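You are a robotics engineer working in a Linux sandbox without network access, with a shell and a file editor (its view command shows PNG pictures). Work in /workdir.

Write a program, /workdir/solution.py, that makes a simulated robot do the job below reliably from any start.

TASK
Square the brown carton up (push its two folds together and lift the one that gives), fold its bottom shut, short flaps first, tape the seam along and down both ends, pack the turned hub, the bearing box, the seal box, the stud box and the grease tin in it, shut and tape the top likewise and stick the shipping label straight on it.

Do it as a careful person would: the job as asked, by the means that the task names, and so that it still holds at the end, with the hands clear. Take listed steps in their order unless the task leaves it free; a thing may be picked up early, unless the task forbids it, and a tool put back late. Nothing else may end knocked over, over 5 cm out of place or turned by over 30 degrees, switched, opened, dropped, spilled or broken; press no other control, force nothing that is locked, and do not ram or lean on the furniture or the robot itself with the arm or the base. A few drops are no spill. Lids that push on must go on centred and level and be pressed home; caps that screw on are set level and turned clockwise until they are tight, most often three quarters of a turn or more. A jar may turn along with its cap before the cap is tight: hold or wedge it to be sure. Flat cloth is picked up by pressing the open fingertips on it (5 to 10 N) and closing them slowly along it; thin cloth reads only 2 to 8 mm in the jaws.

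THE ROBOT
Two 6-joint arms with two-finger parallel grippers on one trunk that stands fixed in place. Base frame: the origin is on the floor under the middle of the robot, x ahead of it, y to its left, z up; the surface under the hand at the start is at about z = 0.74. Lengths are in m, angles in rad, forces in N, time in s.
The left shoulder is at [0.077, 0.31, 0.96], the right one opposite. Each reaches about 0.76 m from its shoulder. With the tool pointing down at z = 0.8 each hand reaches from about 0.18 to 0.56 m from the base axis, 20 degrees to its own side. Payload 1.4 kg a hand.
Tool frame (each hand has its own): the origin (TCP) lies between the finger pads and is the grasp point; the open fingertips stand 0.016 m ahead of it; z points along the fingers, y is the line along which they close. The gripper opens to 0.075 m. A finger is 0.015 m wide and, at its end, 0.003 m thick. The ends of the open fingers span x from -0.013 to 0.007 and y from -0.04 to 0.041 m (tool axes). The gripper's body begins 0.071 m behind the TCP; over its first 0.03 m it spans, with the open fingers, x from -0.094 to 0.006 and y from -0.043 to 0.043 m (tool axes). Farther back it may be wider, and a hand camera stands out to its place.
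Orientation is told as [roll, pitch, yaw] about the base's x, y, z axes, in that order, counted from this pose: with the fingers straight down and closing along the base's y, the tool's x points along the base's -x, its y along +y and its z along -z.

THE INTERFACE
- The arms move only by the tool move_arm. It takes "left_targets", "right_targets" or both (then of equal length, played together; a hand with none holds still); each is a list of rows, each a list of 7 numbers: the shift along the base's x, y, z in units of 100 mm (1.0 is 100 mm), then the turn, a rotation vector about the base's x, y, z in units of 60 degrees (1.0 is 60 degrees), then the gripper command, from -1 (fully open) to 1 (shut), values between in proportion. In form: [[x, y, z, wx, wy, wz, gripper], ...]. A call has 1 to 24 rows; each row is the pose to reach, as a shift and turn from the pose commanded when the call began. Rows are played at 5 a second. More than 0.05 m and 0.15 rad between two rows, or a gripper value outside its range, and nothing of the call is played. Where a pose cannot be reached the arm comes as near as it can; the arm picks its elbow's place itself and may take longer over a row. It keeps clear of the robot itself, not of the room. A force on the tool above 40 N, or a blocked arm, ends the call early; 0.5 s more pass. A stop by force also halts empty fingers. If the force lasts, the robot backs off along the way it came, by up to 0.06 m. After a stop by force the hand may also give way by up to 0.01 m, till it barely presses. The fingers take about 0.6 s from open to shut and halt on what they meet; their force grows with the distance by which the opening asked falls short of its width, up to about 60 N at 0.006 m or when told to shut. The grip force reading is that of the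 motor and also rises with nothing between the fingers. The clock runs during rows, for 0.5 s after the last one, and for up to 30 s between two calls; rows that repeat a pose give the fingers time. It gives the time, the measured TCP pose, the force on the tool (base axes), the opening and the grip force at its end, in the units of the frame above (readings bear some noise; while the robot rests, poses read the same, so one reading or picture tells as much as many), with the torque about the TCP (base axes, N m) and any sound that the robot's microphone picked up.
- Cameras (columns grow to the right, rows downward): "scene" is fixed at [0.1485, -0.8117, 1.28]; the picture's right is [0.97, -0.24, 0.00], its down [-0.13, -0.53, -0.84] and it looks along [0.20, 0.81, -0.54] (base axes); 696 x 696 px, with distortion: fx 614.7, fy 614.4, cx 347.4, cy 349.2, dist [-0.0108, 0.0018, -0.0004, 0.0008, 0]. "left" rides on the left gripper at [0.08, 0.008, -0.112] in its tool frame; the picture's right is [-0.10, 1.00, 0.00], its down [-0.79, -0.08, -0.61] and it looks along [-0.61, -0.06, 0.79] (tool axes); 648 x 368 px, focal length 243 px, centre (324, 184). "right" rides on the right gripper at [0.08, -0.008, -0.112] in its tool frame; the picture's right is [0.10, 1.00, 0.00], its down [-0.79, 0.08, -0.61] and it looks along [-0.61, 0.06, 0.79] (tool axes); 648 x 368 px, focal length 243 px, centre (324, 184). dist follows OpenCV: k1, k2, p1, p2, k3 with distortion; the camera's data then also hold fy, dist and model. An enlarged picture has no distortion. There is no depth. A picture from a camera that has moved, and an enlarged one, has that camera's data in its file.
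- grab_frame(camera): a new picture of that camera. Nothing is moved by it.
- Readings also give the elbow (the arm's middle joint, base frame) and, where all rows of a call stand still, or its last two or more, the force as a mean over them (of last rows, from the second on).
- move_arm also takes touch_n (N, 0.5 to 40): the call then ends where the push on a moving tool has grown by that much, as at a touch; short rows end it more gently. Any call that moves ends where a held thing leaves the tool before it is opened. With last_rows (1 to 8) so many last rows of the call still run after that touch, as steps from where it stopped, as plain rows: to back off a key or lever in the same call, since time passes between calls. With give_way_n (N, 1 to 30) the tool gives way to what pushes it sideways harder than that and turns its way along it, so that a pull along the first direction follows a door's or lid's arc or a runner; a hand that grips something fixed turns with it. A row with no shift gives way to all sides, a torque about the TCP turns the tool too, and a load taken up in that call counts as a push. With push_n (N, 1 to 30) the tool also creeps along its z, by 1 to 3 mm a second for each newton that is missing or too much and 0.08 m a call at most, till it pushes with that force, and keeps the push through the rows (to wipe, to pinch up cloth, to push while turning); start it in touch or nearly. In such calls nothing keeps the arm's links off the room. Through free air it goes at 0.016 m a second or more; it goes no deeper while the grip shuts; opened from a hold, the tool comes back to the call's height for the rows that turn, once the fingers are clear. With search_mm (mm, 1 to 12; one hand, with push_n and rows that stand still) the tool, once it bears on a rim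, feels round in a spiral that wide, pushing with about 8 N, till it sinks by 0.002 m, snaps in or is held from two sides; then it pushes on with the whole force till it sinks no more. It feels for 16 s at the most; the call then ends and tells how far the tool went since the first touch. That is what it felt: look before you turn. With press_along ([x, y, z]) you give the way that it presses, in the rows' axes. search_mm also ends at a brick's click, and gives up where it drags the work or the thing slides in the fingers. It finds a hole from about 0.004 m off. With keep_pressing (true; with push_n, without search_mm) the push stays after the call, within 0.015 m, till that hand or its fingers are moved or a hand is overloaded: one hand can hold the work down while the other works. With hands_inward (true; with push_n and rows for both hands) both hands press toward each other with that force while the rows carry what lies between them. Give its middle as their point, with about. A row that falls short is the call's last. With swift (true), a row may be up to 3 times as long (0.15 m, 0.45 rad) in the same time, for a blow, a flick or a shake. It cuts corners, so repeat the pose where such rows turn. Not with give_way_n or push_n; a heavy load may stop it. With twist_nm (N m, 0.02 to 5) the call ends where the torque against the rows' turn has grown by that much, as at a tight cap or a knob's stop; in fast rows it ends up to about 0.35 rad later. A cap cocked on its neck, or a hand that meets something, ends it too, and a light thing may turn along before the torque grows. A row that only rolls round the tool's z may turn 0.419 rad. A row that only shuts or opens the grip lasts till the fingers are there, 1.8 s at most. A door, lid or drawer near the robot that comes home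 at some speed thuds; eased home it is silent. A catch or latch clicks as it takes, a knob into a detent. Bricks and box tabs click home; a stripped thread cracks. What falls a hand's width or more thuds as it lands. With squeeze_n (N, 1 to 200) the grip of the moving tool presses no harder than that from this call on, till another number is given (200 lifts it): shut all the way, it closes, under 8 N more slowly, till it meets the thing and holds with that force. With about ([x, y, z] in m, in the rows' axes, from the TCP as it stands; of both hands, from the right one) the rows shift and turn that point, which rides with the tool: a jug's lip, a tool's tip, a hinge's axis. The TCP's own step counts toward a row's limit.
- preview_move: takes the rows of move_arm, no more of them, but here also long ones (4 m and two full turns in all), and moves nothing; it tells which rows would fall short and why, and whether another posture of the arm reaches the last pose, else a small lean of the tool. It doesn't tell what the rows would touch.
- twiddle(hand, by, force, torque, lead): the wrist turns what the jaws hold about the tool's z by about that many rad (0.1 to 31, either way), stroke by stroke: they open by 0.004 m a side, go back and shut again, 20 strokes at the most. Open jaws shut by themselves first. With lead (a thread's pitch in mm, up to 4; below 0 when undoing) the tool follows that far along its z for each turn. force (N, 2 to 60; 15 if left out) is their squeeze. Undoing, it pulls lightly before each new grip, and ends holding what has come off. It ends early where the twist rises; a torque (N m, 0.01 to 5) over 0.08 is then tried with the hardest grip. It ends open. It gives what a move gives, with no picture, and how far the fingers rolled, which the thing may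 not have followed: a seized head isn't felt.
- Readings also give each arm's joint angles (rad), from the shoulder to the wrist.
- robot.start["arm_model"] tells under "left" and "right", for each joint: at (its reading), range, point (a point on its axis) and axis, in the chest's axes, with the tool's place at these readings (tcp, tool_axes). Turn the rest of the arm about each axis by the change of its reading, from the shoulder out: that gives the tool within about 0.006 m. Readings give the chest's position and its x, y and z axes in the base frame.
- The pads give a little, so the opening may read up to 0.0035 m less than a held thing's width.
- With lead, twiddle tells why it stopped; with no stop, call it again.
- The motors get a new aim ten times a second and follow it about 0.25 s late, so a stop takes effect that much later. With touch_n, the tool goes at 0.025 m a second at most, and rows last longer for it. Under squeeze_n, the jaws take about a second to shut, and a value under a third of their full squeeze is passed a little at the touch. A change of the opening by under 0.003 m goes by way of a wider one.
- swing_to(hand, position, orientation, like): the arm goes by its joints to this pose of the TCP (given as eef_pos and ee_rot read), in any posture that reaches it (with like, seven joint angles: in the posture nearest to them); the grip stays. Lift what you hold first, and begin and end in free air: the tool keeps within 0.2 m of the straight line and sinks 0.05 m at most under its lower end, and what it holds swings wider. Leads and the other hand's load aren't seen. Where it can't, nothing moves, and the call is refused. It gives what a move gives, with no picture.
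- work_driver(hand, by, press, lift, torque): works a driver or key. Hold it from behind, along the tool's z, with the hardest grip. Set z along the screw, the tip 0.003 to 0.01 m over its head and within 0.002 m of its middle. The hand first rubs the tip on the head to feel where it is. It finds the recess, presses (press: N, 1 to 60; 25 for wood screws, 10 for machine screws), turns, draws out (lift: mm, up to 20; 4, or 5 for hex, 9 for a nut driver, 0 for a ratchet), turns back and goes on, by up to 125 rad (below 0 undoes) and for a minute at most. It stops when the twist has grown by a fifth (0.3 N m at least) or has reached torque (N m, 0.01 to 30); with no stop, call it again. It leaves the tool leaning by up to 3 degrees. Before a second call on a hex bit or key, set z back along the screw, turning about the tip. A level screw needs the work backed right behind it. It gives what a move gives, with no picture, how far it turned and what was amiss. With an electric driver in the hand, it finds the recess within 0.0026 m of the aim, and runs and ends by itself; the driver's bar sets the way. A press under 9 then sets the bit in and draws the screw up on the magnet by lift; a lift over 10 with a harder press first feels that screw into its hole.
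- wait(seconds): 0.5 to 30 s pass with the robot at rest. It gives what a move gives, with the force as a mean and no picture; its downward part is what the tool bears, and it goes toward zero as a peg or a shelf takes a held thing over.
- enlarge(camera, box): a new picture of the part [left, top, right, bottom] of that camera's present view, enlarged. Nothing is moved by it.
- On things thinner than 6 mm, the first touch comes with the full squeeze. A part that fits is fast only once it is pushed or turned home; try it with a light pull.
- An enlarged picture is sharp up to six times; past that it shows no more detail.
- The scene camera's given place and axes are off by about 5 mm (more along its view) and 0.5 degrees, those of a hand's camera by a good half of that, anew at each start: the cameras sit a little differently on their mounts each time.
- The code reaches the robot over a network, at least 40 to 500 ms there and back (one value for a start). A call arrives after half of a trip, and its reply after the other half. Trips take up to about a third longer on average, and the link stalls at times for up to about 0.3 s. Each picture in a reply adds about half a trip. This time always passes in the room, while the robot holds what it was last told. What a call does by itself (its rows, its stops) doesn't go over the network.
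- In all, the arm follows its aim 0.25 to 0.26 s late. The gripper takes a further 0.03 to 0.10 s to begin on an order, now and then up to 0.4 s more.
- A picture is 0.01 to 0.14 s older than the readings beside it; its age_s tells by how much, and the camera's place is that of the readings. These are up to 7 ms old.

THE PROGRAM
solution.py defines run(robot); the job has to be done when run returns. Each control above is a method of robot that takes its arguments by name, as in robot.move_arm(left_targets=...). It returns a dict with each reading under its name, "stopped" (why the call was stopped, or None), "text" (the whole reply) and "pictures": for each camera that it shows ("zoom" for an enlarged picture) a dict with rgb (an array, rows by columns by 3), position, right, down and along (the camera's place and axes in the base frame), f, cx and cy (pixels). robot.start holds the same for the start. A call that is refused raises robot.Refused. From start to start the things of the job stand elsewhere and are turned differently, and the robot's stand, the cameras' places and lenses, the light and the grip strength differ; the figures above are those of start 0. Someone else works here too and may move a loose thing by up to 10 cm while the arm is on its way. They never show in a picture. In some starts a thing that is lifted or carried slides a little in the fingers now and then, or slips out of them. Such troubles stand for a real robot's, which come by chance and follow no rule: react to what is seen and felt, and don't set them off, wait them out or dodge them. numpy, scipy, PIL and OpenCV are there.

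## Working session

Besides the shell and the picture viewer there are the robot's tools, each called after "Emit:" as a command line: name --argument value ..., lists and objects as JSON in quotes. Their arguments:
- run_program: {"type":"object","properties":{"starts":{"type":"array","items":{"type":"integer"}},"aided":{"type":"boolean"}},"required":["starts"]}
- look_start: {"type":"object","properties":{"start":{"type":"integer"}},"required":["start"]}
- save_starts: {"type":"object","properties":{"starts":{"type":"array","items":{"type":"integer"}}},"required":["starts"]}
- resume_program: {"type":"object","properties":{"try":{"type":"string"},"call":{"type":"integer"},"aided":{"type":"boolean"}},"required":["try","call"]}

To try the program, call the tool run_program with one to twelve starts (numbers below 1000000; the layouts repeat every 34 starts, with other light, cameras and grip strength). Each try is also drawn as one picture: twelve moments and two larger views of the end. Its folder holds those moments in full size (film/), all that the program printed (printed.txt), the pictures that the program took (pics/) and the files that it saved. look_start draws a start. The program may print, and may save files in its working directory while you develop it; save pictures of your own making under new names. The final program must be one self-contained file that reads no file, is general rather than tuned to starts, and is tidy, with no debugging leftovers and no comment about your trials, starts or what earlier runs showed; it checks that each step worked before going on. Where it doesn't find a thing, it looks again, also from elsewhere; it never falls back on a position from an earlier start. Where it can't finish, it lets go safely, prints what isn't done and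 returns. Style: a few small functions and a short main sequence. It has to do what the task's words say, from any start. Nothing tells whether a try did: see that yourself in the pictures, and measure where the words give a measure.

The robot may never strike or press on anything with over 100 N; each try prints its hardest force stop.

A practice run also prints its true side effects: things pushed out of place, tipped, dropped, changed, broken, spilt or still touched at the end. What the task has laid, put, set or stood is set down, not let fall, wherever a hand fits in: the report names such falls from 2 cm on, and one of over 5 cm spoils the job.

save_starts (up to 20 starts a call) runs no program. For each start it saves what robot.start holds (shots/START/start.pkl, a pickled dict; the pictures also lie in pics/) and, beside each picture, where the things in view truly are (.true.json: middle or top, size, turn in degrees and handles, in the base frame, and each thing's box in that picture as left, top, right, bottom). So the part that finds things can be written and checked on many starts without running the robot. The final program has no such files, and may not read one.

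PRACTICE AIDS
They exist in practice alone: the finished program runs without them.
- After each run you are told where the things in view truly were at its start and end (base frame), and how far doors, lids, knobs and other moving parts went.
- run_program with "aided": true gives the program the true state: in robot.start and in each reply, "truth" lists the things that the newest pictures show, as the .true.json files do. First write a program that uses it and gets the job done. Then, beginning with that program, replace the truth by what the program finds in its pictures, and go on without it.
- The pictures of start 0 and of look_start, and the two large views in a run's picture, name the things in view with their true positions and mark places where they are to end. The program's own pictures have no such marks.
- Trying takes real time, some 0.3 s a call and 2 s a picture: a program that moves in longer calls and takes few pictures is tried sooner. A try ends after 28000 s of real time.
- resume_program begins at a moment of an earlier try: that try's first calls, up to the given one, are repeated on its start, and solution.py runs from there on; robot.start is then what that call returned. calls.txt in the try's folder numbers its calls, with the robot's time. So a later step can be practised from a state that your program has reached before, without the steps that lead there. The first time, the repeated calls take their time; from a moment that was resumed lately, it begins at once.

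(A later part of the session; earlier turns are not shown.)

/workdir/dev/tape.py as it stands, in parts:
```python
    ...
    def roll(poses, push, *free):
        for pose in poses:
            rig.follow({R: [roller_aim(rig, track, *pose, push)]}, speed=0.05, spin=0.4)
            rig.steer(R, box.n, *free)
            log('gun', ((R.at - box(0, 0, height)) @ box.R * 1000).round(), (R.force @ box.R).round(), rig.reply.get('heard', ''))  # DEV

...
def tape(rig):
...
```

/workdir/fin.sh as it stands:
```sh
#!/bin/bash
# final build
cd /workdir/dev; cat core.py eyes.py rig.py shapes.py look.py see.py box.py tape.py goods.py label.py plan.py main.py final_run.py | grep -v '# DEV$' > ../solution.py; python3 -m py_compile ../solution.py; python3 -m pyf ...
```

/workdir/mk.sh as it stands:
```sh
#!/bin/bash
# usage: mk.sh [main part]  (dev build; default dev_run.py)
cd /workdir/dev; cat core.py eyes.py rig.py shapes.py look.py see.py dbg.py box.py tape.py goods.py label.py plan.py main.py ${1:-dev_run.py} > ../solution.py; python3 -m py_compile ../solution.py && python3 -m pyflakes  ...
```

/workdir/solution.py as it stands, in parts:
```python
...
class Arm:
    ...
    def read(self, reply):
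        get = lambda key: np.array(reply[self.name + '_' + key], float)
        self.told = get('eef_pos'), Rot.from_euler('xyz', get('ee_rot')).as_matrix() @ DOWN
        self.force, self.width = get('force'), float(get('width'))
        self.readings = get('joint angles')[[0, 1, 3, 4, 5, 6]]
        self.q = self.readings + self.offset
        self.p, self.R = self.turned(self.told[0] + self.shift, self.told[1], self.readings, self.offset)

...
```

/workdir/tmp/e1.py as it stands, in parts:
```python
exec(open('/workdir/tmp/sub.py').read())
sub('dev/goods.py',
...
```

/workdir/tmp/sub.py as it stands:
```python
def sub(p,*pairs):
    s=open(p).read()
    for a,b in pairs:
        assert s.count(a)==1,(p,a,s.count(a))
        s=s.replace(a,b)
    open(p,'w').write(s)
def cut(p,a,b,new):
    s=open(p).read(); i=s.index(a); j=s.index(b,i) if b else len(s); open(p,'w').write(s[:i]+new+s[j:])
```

```bash
cd /workdir; diff old/dev_0650/tape.py dev/tape.py; cat tmp/f44.py
```

```text
13c13
< ROLLER_WAY = ((0.165, -0.055, 90), (0.1, 0.016, 90), (0, 0.012, 85), (-0.075, 0.012, 40), (-0.13, 0.012, 25), (-0.12, -0.036, 25), (-0.175, -0.02, 70))
---
> ROLLER_WAY = ((0.165, -0.055, 90), (0.1, 0.016, 90), (0, 0.012, 78), (-0.075, 0.012, 40), (-0.13, 0.012, 25), (-0.12, -0.036, 25), (-0.175, -0.02, 70))
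201c201
<     roll([(u, 0.012, 85) for u in (0.08, 0.055, 0.03, 0.0)], -8 * Z, a)
---
>     roll([(0.08, 0.012, 82)] + [(u, 0.012, 78) for u in (0.055, 0.03, 0.0)], -8 * Z, a)
205c205
<     roll([(-0.025, 0.012, 70), (-0.05, 0.012, 55), (-0.075, 0.012, 40)], -8 * Z, a)
---
>     roll([(-0.025, 0.012, 68), (-0.05, 0.012, 55), (-0.075, 0.012, 40)], -8 * Z, a)
224a225,231
> def tape_lookouts(rig, near):
>     """Aims from which the hands see the carton's top and both its ends."""
>     box, top = rig.carton.spot, rig.carton.rim + 0.002
>     poses = ((-0.14, 0.03, 0.06, -10, 25), (0.2, -0.03, 0.08, 135, 20)) if near else ((-0.15, 0.07, 0.09, -20, 30), (0.19, -0.065, 0.11, 112, 20))
>     return {arm: Aim(box(u, v, top + up), facing(box.heading + way, lean), SHUT) for arm, (u, v, up, way, lean) in zip(rig.arms, poses)}
> 
> 
226,240c233,247
<     """Whether the tape is seen along the seam and down both ends."""
<     (L, R), box, top = rig.arms, rig.carton.spot, rig.carton.rim + 0.002
<     rig.travel({L: Aim(box(-0.15, 0.07, top + 0.09), facing(box.heading - 20, 30), SHUT),
<                 R: Aim(box(0.17, -0.065, top + 0.11), facing(box.heading + 115, 20), SHUT)})
<     shut = see_carton(rig, *(rig.carton.bent(LONGS, angle) for angle in (90, 50))).bent(LONGS, 90)
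<     views = [rig.eyes.close_up(box(0, 0, top), 0.35), rig.eyes.hand(L), rig.eyes.hand(R)]
<     views += [aligned(view, shut.solids()) for view in views]
<     log('shot', last_pic())  # DEV
<     box = shut.spot
<     stretches = [([box(u, 0, top) for u in np.linspace(-0.09, 0.09, 10)], Z)]
<     stretches += [([box(end * (LONG + BOARD) / 2, 0, top - z) for z in (0.016, 0.026, 0.036)], end * box.a) for end in (1, -1)]
<     taped = min([taped_share(views, np.array(points), normal, box.n) for points, normal in stretches]) > 0.85
<     if taped:
<         note_carton(rig, shut)
<     return taped
---
>     """Whether the tape is seen along the seam and down both ends; in doubt it is looked at from a second place."""
>     views, top = [], rig.carton.rim + 0.002
>     for near in (False, True):
>         rig.travel(tape_lookouts(rig, near))
>         shut = see_carton(rig, *(rig.carton.bent(LONGS, angle) for angle in (90, 50))).bent(LONGS, 90)
>         box = shut.spot
>         fresh = [rig.eyes.close_up(box(0, 0, top), 0.35), *map(rig.eyes.hand, rig.arms)]
>         views += fresh + [aligned(view, shut.solids()) for view in fresh]
>         log('shot', last_pic())  # DEV
>         stretches = [([box(u, 0, top) for u in np.linspace(-0.09, 0.09, 10)], Z)]
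>         stretches += [([box(end * (LONG + BOARD) / 2, 0, top - z) for z in (0.016, 0.026, 0.036)], end * box.a) for end in (1, -1)]
>         if min([taped_share(views, np.array(points), normal, box.n) for points, normal in stretches]) > (0.85 if near else 0.95):
>             note_carton(rig, shut)
>             return True
>     return False
244c251
<     def step():
---
>     def done():
246a254,256
>         return passes and is_taped(rig)
> 
>     def step():
248c258
<         bring(rig, rig.taping)
---
>         bring(rig, rig.taping, 0.016 if passes else 0.03)
254,255d263
<         park(rig, rig.left)
<         move_gun(rig, rig.gun_rest)
257c265
<     until(rig, 'tape the seam', lambda: passes and not rig.grasp and is_taped(rig), step, 7)
---
>     until(rig, 'tape the seam', done, step, 7)
import glob,re,numpy as np
for f in sorted(glob.glob('runs/06[78]*/trace.txt')+glob.glob('runs/07[24]*/trace.txt')):
    L=open(f).read().split('\n'); g=[];step=''; err=''; n=0
    for i,l in enumerate(L):
        if l.startswith('====='): step=l.split()[1]; n=0
        if l.startswith('## ') and 'err' in l: e=re.search(r'err (\S+)',l)[1]
        if l.startswith('gun at q0'): g=[]; err=e; n+=1
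        if l.startswith('gun in hand'): gh=l[12:]
        if l.startswith('gun at q0'): gh0=gh
        m=re.match(r'gun \[(.*?)\] \[(.*?)\] ?(.*)',l)
        if m: g.append(([float(x) for x in m[1].split()],[float(x) for x in m[2].split()],m[3]))
        if l.startswith('note tape [') and L[i-1].startswith('shot') and len(g)>12:
            v=list(map(int,re.findall(r'-?\d+',l))); bad=sum(x<7 for x in v)
            if bad>1 or (n==1 and '074' in f):
                print(f[5:17],step,n,'GAP' if bad>1 else '   ',''.join('#' if x>6 else '.' for x in v[::-1]),err,gh0,'|',' '.join('%d,%d,%d%s'%(*p,'s' if 'snap' in h else 'r' if 'rip' in h else '') for p,F,h in g[5:12]))
```

```bash
cd /workdir; python3 - <<'EOF'
exec(open('/workdir/tmp/sub.py').read())
sub('dev/tape.py',
("roll([(0.08, 0.012, 82)] + [(u, 0.012, 78) for u in (0.055, 0.03, 0.0)], -8 * Z, a)","roll([(0.08, 0.012, 82), (0.055, 0.012, 78), (0.03, 0.012, 78), (0.007, 0.012, 82)], -8 * Z, a)"),
("roll([(-0.025, 0.012, 68), (-0.05, 0.012, 55)","roll([(-0.022, 0.012, 69), (-0.05, 0.012, 55)"),
("(0, 0.012, 78), (-0.075","(0, 0.012, 82), (-0.075"))
EOF
./mk.sh; OMP_NUM_THREADS=1 timeout 550 python3 tmp/t3.py 2>&1 | grep -v cmd | tail -8; cat > tmp/undef.py <<'EOF'
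import ast,builtins,sys,symtable
src=open('/workdir/solution.py').read(); top=symtable.symtable(src,'s','exec')
G={s.get_name() for s in top.get_symbols() if s.is_assigned() or s.is_imported() or s.is_namespace()}|set(dir(builtins))
used=set()
def walk(t):
    for s in t.get_symbols():
        if s.is_referenced() and (s.is_global() or t is top):
            used.add(s.get_name())
            if s.get_name() not in G: print('undefined',s.get_name(),t.get_name(),t.get_lineno())
        if t is not top and t.get_type()=='function' and s.is_local() and s.is_assigned() and not s.is_referenced() and not s.is_parameter() and s.get_name()!='_' and not any(s.get_name() in c.get_identifiers() for c in t.get_children()): print('unused local',s.get_name(),t.get_name())
    for c in t.get_children(): walk(c)
walk(top); print('unused',sorted(G-used-set(dir(builtins))))
EOF
python3 tmp/undef.py; ./fin.sh; python3 tmp/undef.py; grep -n "log(\|shot(\|DEV\|print(" solution.py
```

```text
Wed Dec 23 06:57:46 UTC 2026
move left seal box 0 0.1
move left turned hub 0 0.1
move left bearing box 0 0.1
move left seal box 0 0.1
move left stud box 0 0.1
move left grease tin 0 0.1
packed {}
ok
unused local k contour
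unused local hulls fit
unused local corners misses
unused local aim play
unused local ends play
unused local room route
unused local need route
unused local tried route
unused local R boards
unused local at boards
unused local few inside
unused local way search
unused local x free_table
unused local spot find_carton
unused local red taped_share
undefined RIG _view2 1200
undefined RIG resumed 1237
unused local places drag_holds
unused local style lambda
unused local near long_styles
unused local aims long_styles
unused local styles long_styles
unused local box tape_lookouts
unused local top tape_lookouts
unused local views is_taped
unused local ways holds
unused local blocks free_spots
unused local shifted slide_way
unused local failed slide_way
unused local way relay_spots
unused local far relay_spots
unused ['SEEN', 'json', 'run']
  2365  15155 118155 ../solution.py
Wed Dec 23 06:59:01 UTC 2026
unused local k contour
unused local hulls fit
unused local corners misses
unused local aim play
unused local ends play
unused local room route
unused local need route
unused local tried route
unused local R boards
unused local at boards
unused local few inside
unused local way search
unused local x free_table
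unused local spot find_carton
unused local red taped_share
unused local trouble until
unused local places drag_holds
unused local ease swing_open
unused local trouble carry
unused local style lambda
unused local ease flare
unused local near long_styles
unused local aims long_styles
unused local styles long_styles
unused local ease gun_rest
unused local box tape_lookouts
unused local top tape_lookouts
unused local views is_taped
unused local ways holds
unused local blocks free_spots
unused local shifted slide_way
unused local failed slide_way
unused local way relay_spots
unused local far relay_spots
unused local ease take_label
unused local c plan_stations
unused local b plan_stations
unused local a plan_stations
unused ['run']
314:    logs = np.log(cv2.GaussianBlur(camera.rgb.astype(np.float32), (0, 0), 0.6) + 4)
875:    scores = [np.mean([np.log(0.05 + coloured(views, places[:, None] + (points - ORIGIN.at) @ turn(Z, way).T, colour).mean(axis=1))
2364:        print(f'Stopped: {trouble}. Not done: {", ".join(undone)}.')
python3.13: No module named pyflakes
```

```bash
cd /workdir; ls runs/074_start327 runs/074_start327/film | head -50; head -c 1500 runs/074_start327/calls.txt; cat s.sh f.sh; ls runs | tail -15; cat dev/eyes.py
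```

```text
runs/074_start327:
calls.txt
film
film.png
pics
printed.txt
solution.py
start.pkl
trace.txt
views.pkl

runs/074_start327/film:
00_0s.png
01_24s.png
02_49s.png
03_76s.png
04_99s.png
05_125s.png
06_142s.png
07_210s.png
08_269s.png
09_338s.png
10_398s.png
11_496s.png
1 3.5 s move_arm
2 5.2 s move_arm
3 5.5 s grab_frame
4 6.0 s grab_frame
5 10.2 s move_arm
6 12.7 s move_arm
7 13.0 s grab_frame
8 13.5 s grab_frame
9 17.5 s move_arm
10 20.7 s move_arm
11 21.1 s grab_frame
12 21.6 s grab_frame
13 24.4 s move_arm
14 27.4 s move_arm
15 27.7 s grab_frame
16 28.2 s grab_frame
17 32.1 s move_arm
18 33.7 s move_arm
19 34.0 s grab_frame
20 34.5 s grab_frame
21 35.0 s grab_frame
22 49.3 s wait
23 52.0 s move_arm
24 52.2 s enlarge
25 52.7 s grab_frame
26 55.4 s move_arm
27 57.1 s move_arm
28 57.6 s grab_frame
29 58.1 s grab_frame
30 62.3 s move_arm
31 64.8 s move_arm
32 65.1 s grab_frame
33 65.5 s grab_frame
34 69.6 s move_arm
35 73.0 s move_arm
36 73.3 s grab_frame
37 73.8 s grab_frame
38 76.4 s move_arm
39 79.4 s move_arm
40 79.7 s grab_frame
41 80.2 s grab_frame
42 84.4 s move_arm
43 86.0 s move_arm
44 86.2 s grab_frame
45 86.7 s grab_frame
46 87.2 s grab_frame
47 93.6 s move_arm
48 95.0 s move_arm
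49 96.0 s move_arm
50 97.1 s move_arm
51 99.2 s move_arm
52 103.1 s move_arm
53 104.4 s move_arm
54 106.2 s move_arm
55 107.6 s move_arm
56 107.9 s enlarge
57 108.4 s grab_frame
58 110.3 s move_arm
59 113.2 s move_arm
60 113.5 s grab_frame
61 113.9 s grab_frame
62 118.1 s move_arm
63 120.6 s move_arm
64 120.8 s grab_frame
65 121.3 s grab_frame
66 125.3 s move_arm
67 128.5 s move_arm
68 128.8 s grab_frame
69 129.3 s grab_frame
70 131.9 s move_arm
71 134.7 s move_arm
72 135.0 s grab_frame
73 135.5 s grab_frame
74 139.6 s move_arm
75 141.2 s move_arm
76 141#!/bin/bash
G=${G:-'^(=====|note|plan|gun (in|at))|leant|left the|reach|blocked|force'} V='^note [0-9]+ [0-9]+ r|^note tape \[' W=${W:-170} P=0 T=${T:-16} ./sum.sh "$@"
#!/bin/bash
# f.sh run_dir [sed range]
grep -E '^(#|=====|note|move|grip [a-z]+ [a-z]+ 0|plan|table|down|shot [0-9]+(_| max)|fold|carry|gun (in|rest|tow))|reach|blocked|left the|force' runs/$1/trace.txt | grep -v -E '^note [0-9]+ [0-9]+ r' | sed -E 's/ (lbf|rbf|fbf|bbf)=(89|9[0-3])//g' | cut -c1-${W:-150} | sed -n "${2:-p}"
072_start294
072_start299
072_start303
074_start308
074_start309
074_start310
074_start312
074_start315
074_start325
074_start326
074_start327
074_start328
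074_start329
074_start330
074_start334
TABLE_TINT = vec(-0.185, 0.225)
Fit = namedtuple('Fit', 'numbers spread quality errors moves')
CAMERA_DOUBT = np.r_[np.tile([0.012, 0.015, 0.02, 0.04, 0.03, 0.05] + [0.003] * 3 + [0.0015] * 3 + [0.004] * 3, 2), [0.006] * 3, [0.009] * 3]
CUBE = np.array([(x, y, z) for x in (-1, 1) for y in (-1, 1) for z in (-1, 1)], float)
BALL = np.array([v / np.linalg.norm(v) for v in np.mgrid[-1:2, -1:2, -1:2].reshape(3, -1).T if v.any()])
FINGER = np.array([(0.008, -0.002, 0.019), (-0.012, -0.002, 0.019), (0.008, 0.005, 0.019), (0.008, -0.002, -0.07),
                   (0.008, 0.028, -0.05), (-0.075, -0.002, -0.065), (-0.075, 0.03, -0.065)])
PALM = Block(vec(-0.044, 0, -0.085), np.eye(3), vec(0.052, 0.056, 0.018))


def ramp(value, low, high):
    return np.clip((value - low) / (high - low), 0, 1)


def cuboid(block):
    return block.at + (CUBE * block.half) @ block.R.T


def drum(spot, radius, low, high, u=0.0, v=0.0):
    """The corners of an upright cylinder."""
    return np.array([spot(u + radius * c, v + radius * s, z) for s, c in map(sincos, range(0, 360, 20)) for z in (low, high)])


def log_colours(camera):
    """Each pixel's brightness, and its red and blue against its green."""
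    logs = np.log(cv2.GaussianBlur(camera.rgb.astype(np.float32), (0, 0), 0.6) + 4)
    return np.dstack([logs.mean(axis=2), logs[..., ::2] - logs[..., 1:2]])


def colour_cast(camera):
    """How far a camera's brightness and colours are off, judged by the bluer parts of the table."""
    pixels = camera.project(np.mgrid[0.36:0.56:0.01, -0.8:0.3:0.01, TABLE:1].reshape(3, -1).T).astype(int)
    columns, rows = pixels[((pixels > 0) & (pixels < camera.rgb.shape[1::-1])).all(axis=1)].T
    colours = log_colours(camera)[rows, columns]
    return np.median(colours[np.argsort(colours @ (0, 1, -1))[:len(colours) // 2]], axis=0) - (0, *TABLE_TINT)


class View(Camera):
    """A picture sorted by colour, with the part that the robot leaves open and the ways its camera may be off."""

    def __init__(self, picture, cast, pivot, basis, doubt):
        super().__init__(picture)
        self.pivot, self.basis, self.doubt = pivot, basis, np.repeat(doubt, 3)
        colours = log_colours(self) - np.float32(cast)
        bluish = (np.abs(colours[..., 1:] - TABLE_TINT) < 0.11).all(axis=2) & (colours[..., 0] > -0.8)
        if bluish.mean() > 0.02:
            colours -= np.median(colours[bluish], axis=0) - (0, *TABLE_TINT)
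        self.light, self.tint, self.maps = colours[..., 0], colours[..., 1:], {}
        self.open = np.pad(np.ones_like(self.light)[3:-3, 3:-3], 3)

    def hide(self, points):
        """Leave out what lies behind the hull of these points."""
        points = points[(points - self.at) @ self.R[:, 2] > 0.02]
        if len(points) > 2:
            cv2.fillConvexPoly(self.open, cv2.convexHull(self.project(points).astype(np.int32)), 0)

    def share(self, colour):
        """How surely each pixel has this colour."""
        if colour not in self.maps:
            self.maps[colour] = COLOURS[colour](*np.moveaxis(self.tint, 2, 0), self.light).astype(np.float32)
        return self.maps[colour]

    def sees(self, points):
        return sample(self.open, self.project(points)) * ((points - self.at) @ self.R[:, 2] > 0.03)

    def moved(self, by):
        view, R = copy(self), Rot.from_rotvec(by[3:]).as_matrix()
        view.at, view.R, view.pivot = self.pivot + R @ (self.at - self.pivot) + by[:3], R @ self.R, self.pivot + by[:3]
        return view


def hued(hue, spread, strength):
    def share(red, blue, light):
        off = np.abs((np.degrees(np.arctan2(blue, red)) - hue + 180) % 360 - 180)
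        return ramp(off, spread + 6, spread - 6) * ramp(np.hypot(red, blue), 0.6 * strength, 1.4 * strength)
    return share


def table_like(red, blue, light):
    return ramp(np.hypot(red - 1.1 * TABLE_TINT[0], blue - 1.1 * TABLE_TINT[1]), 0.24, 0.12)


COLOURS = {'brown': hued(-52, 22, 0.18), 'red': hued(-5, 20, 0.45), 'yellow': hued(-80, 10, 0.5),
           'green': hued(-145, 25, 0.3), 'blue': hued(130, 20, 0.58), 'table': table_like,
           'thing': lambda *pixel: 1 - table_like(*pixel),
           'white': lambda red, blue, light: ramp(np.hypot(red, blue), 0.22, 0.12) * ramp(light, 0.15, 0.5),
           'grey': lambda red, blue, light: ramp(np.hypot(red, blue), 0.2, 0.1) * ramp(light, -0.7, -0.4),
           'dark': lambda red, blue, light: ramp(light, -0.05, -0.4)}


def first_hits(eye, rays, hulls):
    """Which hull each ray meets first (-1 for none), and how far along it."""
    depths = np.full((len(hulls) + 1, len(rays)), 1e3)
    for k, hull in enumerate(hulls):
        slope = rays @ hull.equations[:, :3].T + 1e-12
        depth = -(hull.equations @ np.r_[eye, 1]) / slope
        enter, leave = np.where(slope < 0, depth, 0).max(axis=1), np.where(slope > 0, depth, 1e3).min(axis=1)
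        depths[k + 1] = np.where(np.maximum(enter, 0) < leave, enter, 2e3)
    return depths.argmin(axis=0) - 1, depths.min(axis=0)


def contour(view, solids, hulls, spacing=0.006):
    """Points on the visible outlines of solids: as mixes of all corners, with pixel, normal and what lies to each side."""
    corners = np.vstack([points for points, _ in solids])
    rows, first = [], 0
    for k, hull in enumerate(hulls):
        front = hull.equations @ np.r_[view.at, 1] > 0
        for face, side in zip(*np.nonzero(front[:, None] & ~front[hull.neighbors])):
            i, j = np.delete(hull.simplices[face], side) + first
            if np.cross(corners[i] - view.at, corners[j] - view.at) @ (hull.points.mean(axis=0) - view.at) < 0:
                i, j = j, i
            count = int(np.linalg.norm(corners[i] - corners[j]) / spacing + 0.3)
            rows += [(k, i, j, (step + 0.5) / count) for step in range(count)]
        first += len(hull.points)
    own, i, j, part = np.reshape(rows, (-1, 4)).T
    mix = np.eye(len(corners))[i.astype(int)] * (1 - part[:, None]) + np.eye(len(corners))[j.astype(int)] * part[:, None]
    points = mix @ corners
    pixel = view.project(points)
    along = view.project(points + 0.01 * (corners[j.astype(int)] - corners[i.astype(int)])) - pixel
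    normal = along[:, ::-1] * (1, -1) / (np.linalg.norm(along, axis=1, keepdims=True) + 1e-9)
    seen = view.sees(points) > 0.5
    if not seen.any():
        return mix[seen], pixel[seen], normal[seen], own[seen], own[seen]
    mix, pixel, normal, own = mix[seen], pixel[seen], normal[seen], own[seen]
    inner, near = first_hits(view.at, view.rays(pixel - 0.05 * normal), hulls)
    outer, far = first_hits(view.at, view.rays(pixel + 2.5 * normal), hulls)
    colours = np.array([colour for _, colour in solids] + ['none'])
    seen = (inner == own) & (far > near + np.where(colours[inner] == colours[outer], 0.012, -0.001))
    return mix[seen], pixel[seen], normal[seen], inner[seen], outer[seen]


def sample(image, pixels):
    return map_coordinates(image, (pixels[..., 1], pixels[..., 0]), order=1, mode='nearest', prefilter=False)


def find_edges(view, solids, hulls, reach):
    """For points on the outlines, where the picture has the edge that belongs there, and how clearly."""
    mix, pixel, normal, inner, outer = contour(view, solids, hulls)
    if not len(mix):
        return mix, pixel, normal, np.zeros(0)
    steps = np.arange(-reach - 3, reach + 3.1, 0.5)
    lines = pixel[:, None] + steps[:, None] * normal[:, None]
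    drop = lambda values: uniform_filter1d(values[:, :-6] - values[:, 6:], 5, axis=1)
    colours = np.array([colour for _, colour in solids] + ['none'])
    clear = 0.6 * ramp(np.abs(drop(sample(view.light, lines))), 0.03, 0.3) * (reach < 7)
    for colour in set(colours[inner]):
        outline = (colours[inner] == colour) & (colours[outer] != colour)
        if outline.any():
            clear[outline] = drop(sample(view.share(colour), lines[outline]))
    clear, steps = clear * sample(view.open, lines)[:, 3:-3], steps[3:-3]
    best = (clear * (1 - 0.35 * np.abs(steps / reach))).argmax(axis=1)
    peak = np.maximum(clear - 0.7 * clear[np.arange(len(best)), best, None], 0) * (np.abs(steps - steps[best, None]) < 2.6)
    offset = peak @ steps / (peak.sum(axis=1) + 1e-9)
    return mix, pixel + offset[:, None] * normal, normal, ramp(clear[np.arange(len(best)), best], 0.15, 0.6)


def fit(views, model, guess, doubt, reaches=(20, 12, 6, 4, 3), shared=0.0):
    """Adjust a model's numbers, and the cameras, till its outlines lie on the edges in the pictures.

    Gives the numbers, their spread, the share of the outline that was found and the cameras' shared errors."""
    count = len(guess)
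    lift = np.hstack([np.vstack([view.basis for view in views]) * shared,
                      np.diag(np.concatenate([view.doubt for view in views]))]).reshape(len(views), 6, -1)
    x = np.zeros(count + lift.shape[2])
    for reach in reaches:
        numbers, moves = guess + doubt * x[:count], lift @ x[count:]
        solids = model(numbers)
        hulls = [ConvexHull(points) for points, _ in solids]
        edges = [find_edges(view.moved(move), solids, hulls, reach) for view, move in zip(views, moves)]
        clear = np.concatenate([edge[3] for edge in edges])

        def misses(solids, moves):
            corners = np.vstack([points for points, _ in solids])
            return np.concatenate([((view.moved(move).project(mix @ corners) - found) * normal).sum(axis=1)
                                   for view, move, (mix, found, normal, _) in zip(views, moves, edges)])

        miss = misses(solids, moves)
        by_number = [(misses(model(numbers + step), moves) - miss) * 100 for step in np.diag(doubt) / 100]
        by_move = [(misses(solids, moves + step) - miss) * 1e4 for step in np.eye(6) / 1e4]
        by_move = np.einsum('kn,nkj->jn', by_move, np.repeat(lift, [len(edge[3]) for edge in edges], axis=0))
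        slope, step = np.vstack([*by_number, by_move]), np.zeros(len(x))
        for width in np.geomspace(reach, reach / 4, 6):
            weight = clear / (1 + ((miss + step @ slope) / width) ** 2) ** 2 / (2 + reach ** 2 / 4)
            spread = np.linalg.inv((slope * weight) @ slope.T + np.eye(len(x)))
            step = -spread @ ((slope * weight) @ miss + x)
        x = x + step
    slack = [max(2, 0.002 * view.K[0, 0] / np.linalg.norm(solids[0][0][0] - view.at)) for view in views]
    found = clear * (np.abs(miss + step @ slope) < np.repeat(slack, [len(edge[3]) for edge in edges]))
    return Fit(guess + doubt * x[:count], doubt * np.sqrt(np.diag(spread)[:count]), found.sum() / (len(found) + 10),
               shared * x[count:count + len(CAMERA_DOUBT)], lift @ x[count:])


class Eyes:
    """The three cameras, with what is known of their errors: each arm's joints and mount, and the fixed one's place."""

    def __init__(self, robot, arms):
        self.robot, self.arms, self.errors = robot, arms, np.zeros(len(CAMERA_DOUBT))
        self.usual = {arm: arm.levers(arm.solve(vec(0.38, arm.shoulder[1] / 2, 0.88), facing(0, 10))[0])[0] for arm in arms}
        cameras = {name: Camera(picture) for name, picture in robot.start['pictures'].items()}
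        self.scene, self.casts = cameras['scene'], {name: colour_cast(camera) for name, camera in cameras.items()}

    def view(self, picture, holder=None):
        basis, at = np.zeros((6, len(self.errors))), np.array(picture['position'], float)
        if holder:
            (pivot, R), (shifts, turns), none = holder.told, holder.levers(holder.q), np.zeros((3, 3))
            first = 15 * self.arms.index(holder)
            basis[:, first:first + 15] = np.block([[shifts - self.usual[holder], np.eye(3), R, np.cross(R.T, pivot - at).T],
                                                   [turns, none, none, R]])
            view = View(picture, self.casts[holder.name], pivot, basis, vec(0.0015, 0.006) * (1 + 0.5 * holder.load[0] + 0.3 * np.linalg.norm(holder.aim.push)))
            for side in (1, -1):
                view.hide(pivot + (FINGER * (1, side, 1) + side * holder.width / 2 * Y) @ R.T)
            view.hide(pivot + cuboid(PALM) @ R.T)
        else:
            basis[:, 30:] = np.eye(6)
            view = View(picture, self.casts['scene'], at, basis, (0.0005, 0.0005))
        view = view.moved(basis @ self.errors)
        for arm in self.arms:
            balls = arm.held if arm is holder else arm.balls(arm.q, jaws(arm.width))
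            for ball in np.c_[arm.p + balls[:, :3] @ arm.R.T, balls[:, 3]] if arm is holder else balls:
                view.hide(ball[:3] + 1.1 * ball[3] * BALL)
        return view

    def hand(self, arm):
        return self.view(self.robot.grab_frame(camera=arm.name)['pictures'][arm.name], arm)

    def fixed(self):
        return self.view(self.robot.grab_frame(camera='scene')['pictures']['scene'])

    def close_up(self, at, size=0.5):
        """The fixed camera's view of a place, enlarged."""
        whole = vec(*self.scene.rgb.shape[1::-1])
        half = np.minimum(whole / whole.max() * size / 2 * self.scene.K[0, 0] / np.linalg.norm(at - self.scene.at), whole / 2)
        middle = np.clip(self.scene.project(at), half, whole - half)
        box = [int(v) for v in (*(middle - half), *(middle + half))]
        return self.view(self.robot.enlarge(camera='scene', box=box)['pictures']['zoom'])

    def learn(self, errors, views):
        """Take over newly found errors; gives the views set right."""
        self.errors = self.errors + errors
        for k, arm in enumerate(self.arms):
            arm.offset = self.errors[15 * k:15 * k + 6]
            arm.shift = self.errors[15 * k + 6:15 * k + 9] - self.usual[arm] @ arm.offset
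        return [view.moved(view.basis @ errors) for view in views]
```

```bash
cd /workdir; cat dev/shapes.py dev/look.py
```

```text
GOODS = {'turned hub': (0.052, 0.052, 0.03), 'bearing box': (0.052, 0.052, 0.02), 'seal box': (0.052, 0.052, 0.022),
         'stud box': (0.07, 0.042, 0.028), 'grease tin': (0.05, 0.05, 0.026)}
PAINT = {'stud box': 'yellow', 'seal box': 'green', 'bearing box': 'blue', 'grease tin': 'red', 'turned hub': 'grey'}
ROUND = ('turned hub', 'grease tin')
LONG, WIDE, HIGH, FLAP, BOARD = 0.21, 0.15, 0.092, 0.0755, 0.003
GUN_HEIGHT, LABEL_HEIGHT, LABEL_BERTH = 0.028, 0.075, 0.039
ORIGIN = Spot((0, 0), 0)
LONGS, SHORTS = [0, 2], [1, 3]


class Carton(namedtuple('Carton', 'spot standing wall flaps')):
    """Where the carton's middle is, whether it stands on an end, and the angles of its walls and flaps.

    The flaps go near, right, far, left: first those on top, or toward the robot while it lies, then the others."""

    def boards(self):
        sine, cosine = sincos(self.wall)
        long, short = LONG * X, WIDE * (cosine * X + sine * Z)
        corners = (0 * X, long, long + short, short) + 0.004 * max(cosine, 0) ** 2 * np.outer((0, 0, 1, 1), Z)
        boards = []
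        for k, side in enumerate((long, short, -long, -short)):
            along, length, half = unit(side), np.linalg.norm(side), HIGH / 2 - 0.003 * (k % 2)
            inward = np.cross(along, Y)
            middle = corners[k] + (side - long - short) / 2
            boards.append(Block(middle, np.c_[along, Y, inward], vec(length / 2 + BOARD / 2, half, BOARD / 2)))
            for end, angle in ((-Y, self.flaps[k]), (Y, self.flaps[k + 4])):
                out = sincos(angle)[1] * end + sincos(angle)[0] * inward
                boards.append(Block(middle + half * end + out * FLAP / 2, np.c_[along, out, np.cross(along, out)],
                                    vec(length / 2 - 0.002, FLAP / 2, BOARD / 2)))
        R, at = self.spot.R @ turn(X, -90 * self.standing), self.spot(0, 0, self.middle)
        return [Block(at + R @ board.at, R @ board.R, board.half) for board in boards]

    def solids(self):
        return [(cuboid(board), 'brown') for board in self.boards()]

    @property
    def middle(self):
        if not self.standing:
            return (WIDE * sincos(self.wall)[0] + BOARD) / 2
        return HIGH / 2 + (BOARD / 2 if self.flaps[4] > 45 else FLAP)

    @property
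    def rim(self):
        return self.middle + HIGH / 2

    @property
    def base(self):
        """The spot of the wall on which it lies."""
        return self.spot.moved(-WIDE / 2 * sincos(self.wall)[1])

    def opened(self, wall):
        return self._replace(spot=self.base.moved(WIDE / 2 * sincos(wall)[1]), wall=wall)

    def rolled(self, spot):
        return Carton(spot, not self.standing, 90, np.roll(self.flaps, 4 * self.standing))

    def hull(self):
        corners = (np.vstack([cuboid(board) for board in self.boards()]) - self.spot.at) @ self.spot.R
        low, high = corners.min(axis=0), corners.max(axis=0)
        return Block(self.spot(*(low + high) / 2), self.spot.R, (high - low) / 2)

    def variants(self):
        """The shapes that it may have taken."""
        if not self.standing:
            return [self.opened(wall) for wall in (2, 15, 45, 75, 110)]
        return [self.bent(SHORTS, short).bent(LONGS, long)
                for short, long in ((-35, 0), (0, 0), (50, 0), (88, 0), (90, (0, 50)), (90, 50), (90, 90))]

    def bent(self, which, angle):
        flaps = self.flaps.copy()
        flaps[list(which)] = angle
        return self._replace(flaps=flaps)


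def flat_carton(base):
    return Carton(base, False, 90, np.zeros(8)).opened(2.0)


def good_solids(name, spot):
    if name == 'grease tin':
        return [(drum(spot, 0.025, 0.016, 0.026), 'red')]
    if name == 'turned hub':
        return [(drum(spot, 0.0265, 0.005, 0.009), 'thing'), (drum(spot, 0.0185, 0.009, 0.03), 'thing')]
    return [(cuboid(spot.block(GOODS[name])), 'thing')]


def gun_solids(at, R):
    """The tape gun with its middle at a point, its length along R's x and its roll's axis along R's z."""
    parts = [(drum(ORIGIN, 0.054, -0.022, 0.026, 0.037, 0.0085), 'brown'),
             (drum(ORIGIN, 0.036, 0.0262, 0.027, 0.037, 0.0085), 'red'),
             (drum(ORIGIN, 0.012, -0.023, 0.025, 0.1415, -0.0505), 'thing'),
             (cuboid(Block(ORIGIN(-0.09, -0.017, 0.001), ORIGIN.R, vec(0.063, 0.0095, 0.015))), 'red')]
    return [(at + (points - ORIGIN.at) @ R.T, colour) for points, colour in parts]


def lying_gun(spot):
    return gun_solids(spot(0, 0, GUN_HEIGHT), spot.R)


def label_solids(spot):
    """The label, and the feeder that it juts out of."""
    return [(cuboid(Block(spot(0, 0, LABEL_HEIGHT), spot.R, vec(0.05, 0.032, 0.0003))), 'white'),
            (cuboid(spot.block((0.108, 0.11, 0.073), 0.035)), 'thing')]
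def ring(radius, z, count=8):
    return np.array([ORIGIN(radius * c, radius * s, z) for s, c in map(sincos, np.arange(count) * 360 / count)])


def inside(solids):
    """A few points well within each solid, with its colour."""
    few = lambda points: points[::2] if len(points) == 8 else points[1::6]
    return [(0.7 * few(points) + 0.3 * points.mean(axis=0), colour) for points, colour in solids]


def coloured(views, points, colour):
    """How surely these points have a colour, by all views that show them."""
    total = seen = 0.0
    for view in views:
        weight = view.sees(points)
        total, seen = total + weight * sample(view.share(colour), view.project(points)), seen + weight
    return total / (seen + 0.3)


def search(views, probes, places, headings):
    """The spot, of these places and headings, at which most probes (points and their colour) are right, and its score."""
    scores = [np.mean([np.log(0.05 + coloured(views, places[:, None] + (points - ORIGIN.at) @ turn(Z, way).T, colour).mean(axis=1))
                       for points, colour in probes], axis=0) for way in headings]
    k, j = np.unravel_index(np.argmax(scores), np.shape(scores))
    return Spot(places[j], headings[k]), float(np.exp(scores[k][j]))


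def around(spot, reach, step):
    """Places on the table round a spot."""
    shifts = np.arange(-round(reach / step), round(reach / step) + 1) * step
    return spot.at + np.array([(x, y, 0) for x in shifts for y in shifts if np.hypot(x, y) <= reach + step / 2])


def table_places(step):
    return np.array([(x, y, TABLE) for x in np.arange(0.2, 0.78, step) for y in np.arange(-0.84, 0.52, step)])


def clear_of(places, blocks):
    """The places that lie on none of these blocks."""
    for at, R, half in blocks:
        places = places[(np.abs((places - at) @ R)[:, :2] > half[:2] + 0.015).any(axis=1)]
    return places


def find(views, probes, solids, places, headings, turns=(0,), least=0.3):
    """Where a thing stands: its colours lead to it and its outline has to fit. None if it is not seen."""
    for _ in range(4):
        start, score = search(views, probes, places, headings)
        start, score = search(views, probes, around(start, 0.012, 0.004), start.heading + vec(-7, 0, 7)[:len(headings)])
        found = max((fit(views, lambda x: solids(Spot(x, x[2])), vec(*start.at[:2], start.heading + by),
                         vec(0.02, 0.02, 20), (10, 6, 4, 3, 3)) for by in turns), key=lambda found: found.quality)
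        log('find', found.numbers, 'score %.2f q %.2f' % (score, found.quality))  # DEV
        if score > 0.33 and found.quality > least:
            return Spot(found.numbers, found.numbers[2])
        places = clear_of(places, [start.block((0.03, 0.03, 0.03))])
    return None


def find_good(views, name, places):
    height = GOODS[name][2]
    rim = ring(0.015, height) if name in ROUND else np.vstack([ring(0.026, height), ring(0.024, 0.006)])
    probes = [(rim, PAINT[name]), (ring(0.014, height), 'thing')]
    plain = PAINT[name] == 'grey'
    if plain:
        probes = 2 * probes + [(pair, 'table') for pair in ring(0.04, height).reshape(4, 2, 3)]
    turns = [0] if name in ROUND else range(0, 180 if name == 'stud box' else 90, 30)
    return find(views, probes, lambda spot: good_solids(name, spot), places, [0], turns, 0.42 if plain else 0.3)


def find_gun(views, places, headings):
    probes = inside(lying_gun(ORIGIN))[1::2] + [(ring(0.046, 0.054) + (0.037, 0.0085, 0), 'brown')]
    return find(views, probes, lying_gun, places, headings)


def find_label(views, places, headings):
    paper = np.array([ORIGIN(u, v, LABEL_HEIGHT) for u in (-0.04, 0.0, 0.04) for v in (-0.024, 0.024)])
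    beside = np.array([ORIGIN(u, v, 0.07) for u, v in ((0, -0.043), (0, 0.043), (0.04, -0.043), (0.04, 0.043), (0.065, 0))])
    return find(views, [(paper, 'white'), (beside, 'dark')], label_solids, places, headings)


def free_table(views, flat, things):
    """The least and greatest x and y of the table in front of the leaflet."""
    xs, ys = np.arange(0.15, 0.85, 0.004), np.arange(-0.95, 0.65, 0.01)
    places = np.array([[(x, y, TABLE) for y in ys] for x in xs])
    bare = np.all([(np.abs((places - at) @ R)[..., :2] > half[:2] + 0.01).any(axis=2) for at, R, half in things], axis=0)
    blue, near = coloured(views, places, 'table'), bare & (np.abs(ys - flat.at[1] - 0.05) < 0.35)
    rows = (blue * near).sum(axis=1) / near.sum(axis=1)
    edge = xs[np.argmax(rows[3:] - rows[:-3]) + 2]
    white = ((coloured(views, places, 'white') > 0.5) & near).sum(axis=1)
    sides = ys[blue[(xs > edge) & (xs < edge + 0.3)].mean(axis=0) > 0.3]
    return vec(edge, sides.min()), vec(min(xs[(white > 15) & (xs > edge + 0.25)], default=0.85), sides.max())


def within(places, low, high):
    return places[((places[:, :2] > low) & (places[:, :2] < high)).all(axis=1)]


def find_flat(views):
    """The flat carton, and what its outline tells of the cameras' errors."""
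    flat = flat_carton(ORIGIN)._replace(spot=ORIGIN)
    spot, _ = search(views, [(np.vstack([points for points, _ in inside(flat.solids())])[::2], 'brown')],
                     table_places(0.025), range(-135, -44, 15))
    for _ in range(3):
        found = fit(views, lambda x: flat._replace(spot=Spot(x, x[2])).solids(), vec(*spot.at[:2], spot.heading),
                    vec(0.03, 0.03, 15), (36, 26, 18, 12, 8, 5, 3, 3), CAMERA_DOUBT)
        start, spot = spot, Spot(found.numbers, found.numbers[2])
        if spot.off(start) < 0.02:
            break
    return flat._replace(spot=spot), found


def fit_carton(views, carton, loose=True):
    """The carton adjusted to the pictures, and the share of its outline that they show."""
    if min(carton.flaps[LONGS]) > 40:
        carton, loose = carton.bent(SHORTS, 90), loose * np.array([True, False, True, False])
    made = lambda x: carton._replace(spot=Spot(x, x[2]), wall=max(x[3], 0.5), flaps=np.r_[x[4:], carton.flaps[4:]])
    found = fit(views, lambda x: made(x).solids(), vec(*carton.spot.at[:2], carton.spot.heading, carton.wall, *carton.flaps[:4]),
                vec(0.02, 0.02, 10, 10, *np.where(loose * carton.standing, [20] * 4, 1.5)), (24, 16, 10, 6, 4, 3))
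    return made(found.numbers), found.quality


def find_carton(views, guesses, loose):
    """The guess that fits best; if none does, the carton is sought farther afield. None if it is not seen."""
    carton, quality = max((fit_carton(views, guess, loose) for guess in guesses), key=lambda found: found[1])
    log('carton q %.2f' % quality)  # DEV
    if quality < 0.6:
        points = np.vstack([points for points, _ in inside(carton._replace(spot=ORIGIN).solids())])[::2]
        spot = search(views, [(points, 'brown')], around(guesses[0].spot, 0.13, 0.015),
                      guesses[0].spot.heading + np.arange(-30, 31, 10))[0]
        carton, quality = max([(carton, quality)] + [fit_carton(views, guess._replace(spot=spot), loose) for guess in guesses]
                              + [fit_carton(views, guess) for guess in guesses[0].variants()],
                              key=lambda found: found[1])
        log('carton sought q %.2f' % quality)  # DEV
    return carton if quality > 0.45 else None


def fit_label(views, guess, z, droop, doubt):
    """The spot of a loose label whose near end is at a height, and the share of its outline that the views show."""
    def sheet(x):
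        spot = Spot(x, x[2])
        R = spot.R @ turn(X, x[5]) @ turn(Y, x[4])
        return [(cuboid(Block(spot(-0.035, 0, x[3]) + 0.035 * R[:, 0], R, vec(0.05, 0.032, 0.0003))), 'white')]
    found = fit(views, sheet, vec(*guess.at[:2], guess.heading, z, droop, 0), vec(0.008, 0.008, 8, 0.003, doubt, doubt), (28, 18, 10, 6, 4, 3))
    return Spot(found.numbers, found.numbers[2]), found.quality


def aligned(view, solids):
    """The view from a camera that is set right by the outline of known solids."""
    view.doubt = 4 * view.doubt
    return view.moved(fit([view], lambda _: solids, vec(0), vec(1), (24, 16, 10, 6, 4, 3)).moves[0])


def taped_share(views, points, normal, across):
    """The share of these points of the carton at which a strip is redder than the card to both sides of it."""
    best = np.zeros(len(points))
    for view in views:
        band = lambda offsets: points[:, None] + np.outer(offsets, across)
        red = lambda offsets: sample(view.tint[..., 0], view.project(band(offsets))).mean(axis=1)
        seen = view.sees(band((-0.04, 0, 0.04))).min(axis=1) * (unit(view.at - points[0]) @ normal > 0.15)
        best = np.maximum(best, seen * np.min([red(side * vec(0.005, 0.01)) - red(side * vec(0.04, 0.05)) for side in (1, -1)], axis=0))
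    log('note tape', (100 * best).round().astype(int))  # DEV
    return np.mean(best > 0.065)
```

```bash
cd /workdir; cp -r dev old/dev_0702; grep -n "\.spread\|spread" dev/eyes.py dev/look.py dev/see.py dev/tape.py | head; grep -n "\.errors\|\.moves" dev/{look,see,tape,box,goods,label}.py; for w in Y BALL GUN_MASS LABEL_BERTH cost "rig.slides" "sidestep" "rig.floors" "rig.pinch" "rig.carried" "rig.boards"; do echo $w $(grep -c "$w" solution.py); done; awk 'length>150' solution.py | wc -l; awk 'length>130' solution.py | wc -l;  awk 'length>120' solution.py | wc -l
```

```text
dev/eyes.py:2:Fit = namedtuple('Fit', 'numbers spread quality errors moves')
dev/eyes.py:72:def hued(hue, spread, strength):
dev/eyes.py:75:        return ramp(off, spread + 6, spread - 6) * ramp(np.hypot(red, blue), 0.6 * strength, 1.4 * strength)
dev/eyes.py:160:    Gives the numbers, their spread, the share of the outline that was found and the cameras' shared errors."""
dev/eyes.py:184:            spread = np.linalg.inv((slope * weight) @ slope.T + np.eye(len(x)))
dev/eyes.py:185:            step = -spread @ ((slope * weight) @ miss + x)
dev/eyes.py:189:    return Fit(guess + doubt * x[:count], doubt * np.sqrt(np.diag(spread)[:count]), found.sum() / (len(found) + 10),
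dev/look.py:150:    return view.moved(fit([view], lambda _: solids, vec(0), vec(1), (24, 16, 10, 6, 4, 3)).moves[0])
dev/see.py:128:    views = rig.eyes.learn(found.errors, views)
Y 16
BALL 6
GUN_MASS 2
LABEL_BERTH 6
cost 3
rig.slides 2
sidestep 2
rig.floors 2
rig.pinch 3
rig.carried 4
rig.boards 2
10
53
103
```

```bash
cd /workdir; awk 'length>140 {print FILENAME":"FNR": "$0}' dev/{core,eyes,rig,shapes,look,see,box,tape,goods,label,plan,main}.py | grep -v 'DEV$'
```

```text
dev/eyes.py:3: CAMERA_DOUBT = np.r_[np.tile([0.012, 0.015, 0.02, 0.04, 0.03, 0.05] + [0.003] * 3 + [0.0015] * 3 + [0.004] * 3, 2), [0.006] * 3, [0.009] * 3]
dev/eyes.py:209:             view = View(picture, self.casts[holder.name], pivot, basis, vec(0.0015, 0.006) * (1 + 0.5 * holder.load[0] + 0.3 * np.linalg.norm(holder.aim.push)))
dev/rig.py:130:         vias += [arm.reachable(aim._replace(at=midway.at + up * Z)) for aim, up in ((midway, 0.02), (midway, 0.07), (goal, 0.01), (arm.aim, 0.01))]
dev/look.py:143:     found = fit(views, sheet, vec(*guess.at[:2], guess.heading, z, droop, 0), vec(0.008, 0.008, 8, 0.003, doubt, doubt), (28, 18, 10, 6, 4, 3))
dev/see.py:150:     first = [rig.eyes.view(rig.robot.start['pictures'][name], arm) for name, arm in (('scene', None), ('left', rig.left), ('right', rig.right))]
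dev/box.py:101:     hook, right = rig.easiest(R, hooks, lambda faced: [Aim(flat(u, -0.03, z), faced, jaws(0.04)) for u, z in ((0.3, 0), (0, 0.09))], near, 0.15)
dev/box.py:119:     flat = arrive(rig, {L: Aim(flat(0.018, -0.132, 0.06), pin, SHUT), R: Aim(arc(max(wall - 25, 0), 0.175) + 0.07 * Z, hook, jaws(0.04))}).base
dev/box.py:129:             drawing = [Aim(lip + (0.03 - back) * n + 0.002 * Z, push=-7 * Z - pull * n, most_give=0.065) for back, pull in ((0, 0), (drawn, 1.5))]
dev/box.py:189:         self.bow, self.ease = best_of((0, 0.02, 0.04, 0.06), lambda bow: (room(rig, [self.hull(share, bow)]) for share in (0.5, 0.35, 0.65)), 0.15)
dev/box.py:193:         pivots = lambda way, side: [(way + side * off, lean, spin) for off in (0, 15, 30, 45, 60) for lean in (60, 50, 70) for spin in (0, -45, 45, -90, 90)]
dev/box.py:194:         styles = ([(0, lean, spin) for spin in spins for lean in (65, 75, 55, 88)] if self.lift else pivots(middle, 1), pivots(middle + 180, -1))
dev/box.py:358:     aims = lambda side: lambda style: [long_aim(carton.spot(0, 0.08 * side, carton.rim), side * carton.spot.n, style, angle) for angle in (-25, 30, 90)]
dev/tape.py:12:     (-0.09, 0, 10, 0), (-0.09, 0, 10, 20), (-0.09, 0, 30, -20), (-0.08, 180, 0, 0), (-0.08, 180, 25, 0), (-0.08, 180, 20, 20), (-0.08, 180, 20, -20))]
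dev/tape.py:13: ROLLER_WAY = ((0.165, -0.055, 90), (0.1, 0.016, 90), (0, 0.012, 82), (-0.075, 0.012, 40), (-0.13, 0.012, 25), (-0.12, -0.036, 25), (-0.175, -0.02, 70))
dev/tape.py:127:     rig.follow({R: [grasp_aim(rig.gun.toward(goal, share), grasp)._replace(grip=SHUT) for share in (0.25, 0.5, 0.75, 1)]}, speed=0.08, spin=0.3)
dev/tape.py:142:     rests = [Spot((x, y), way) for y in np.arange(-0.72, -0.5, 0.02) for way in range(20, 80, 10) for x in rig.low[0] + vec(0.1, 0.07, 0.13)]
dev/tape.py:150:     until(rig, 'move the tape gun', lambda: not rig.grasp and rig.gun.off(spot) < 0.025, lambda: (lay_gun if rig.grasp else tow_gun)(rig, spot), 8)
dev/tape.py:154:     """The aim for the roller at u along the seam and z over the top, the gun's head dipped by so many degrees; a low handle twists the wrist."""
dev/tape.py:166:     return Aim(carton.spot(-0.035, 0.018, carton.rim + 0.002 + up), facing(carton.spot.heading - 60, 60, 45), SHUT, -press * Z - against * carton.spot.a)
dev/tape.py:203:     rig.follow({L: [astride_aim(carton, 0.005, 0.03), astride_aim(carton, 0.035, 0.03, 0, 0.01), Aim(box(-0.1, 0.09, height + 0.05), steadying_aim(carton).R),
dev/tape.py:228:     poses = ((-0.14, 0.03, 0.06, -10, 25), (0.2, -0.03, 0.08, 135, 20)) if near else ((-0.15, 0.07, 0.09, -20, 30), (0.19, -0.065, 0.11, 112, 20))
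dev/goods.py:55:     ways = [(spot, lean, abs(skew)) for skew in SKEWS[:1 if name in ROUND else 3] for lean in leans for spot in holds(name, place or rig.goods[name], (skew,))]
dev/goods.py:248:     brings = lambda mover, wanted: taking(rig, mover, name, LEANS)[2] > 0.02 and move_good(rig, mover, name, relay_spots(rig, arm, name, wanted))
dev/goods.py:250:     if not (brings(other, leans) or clears(leans) or brings(arm, leans) or clears(LEANS[:4]) or brings(other, LEANS[:4]) or clear_around(rig, name)):
dev/goods.py:306:         return name in rig.blocks and clearance([rig.blocks[name]], rig.zones) > 0.002 and np.linalg.norm((rig.goods[name].at - L.shoulder)[:2]) < 0.665
dev/label.py:15:         yield from (rig.ease(L, pinch_aim(rig.label, LABEL_HEIGHT + up, style, back, 0.03), near + [shut]) for up, back in ((0, 0), (0, 0.035), (0.07, 0.03)))
dev/plan.py:8:     spots = [Spot((x + dx, y + dy), way + by) for dx in np.arange(-0.04, 0.101, 0.02) for dy in np.arange(-0.16, 0.121, 0.02) for by in ways]
dev/plan.py:48:         yield from (Carry(rig, *ends).ease for ends in ((lying, upturned), (taped[0], lying), (lying, upright), (upright, taped[1]), (upturned, taped[0])))
dev/plan.py:91:     rig.zones = dragged + [rig.opening.block((0.38, 0.32, 0.1), 0, -0.01), rig.folding.block((0.4, 0.24, 0.1)), rig.taping.block((0.36, 0.22, 0.1))]
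```

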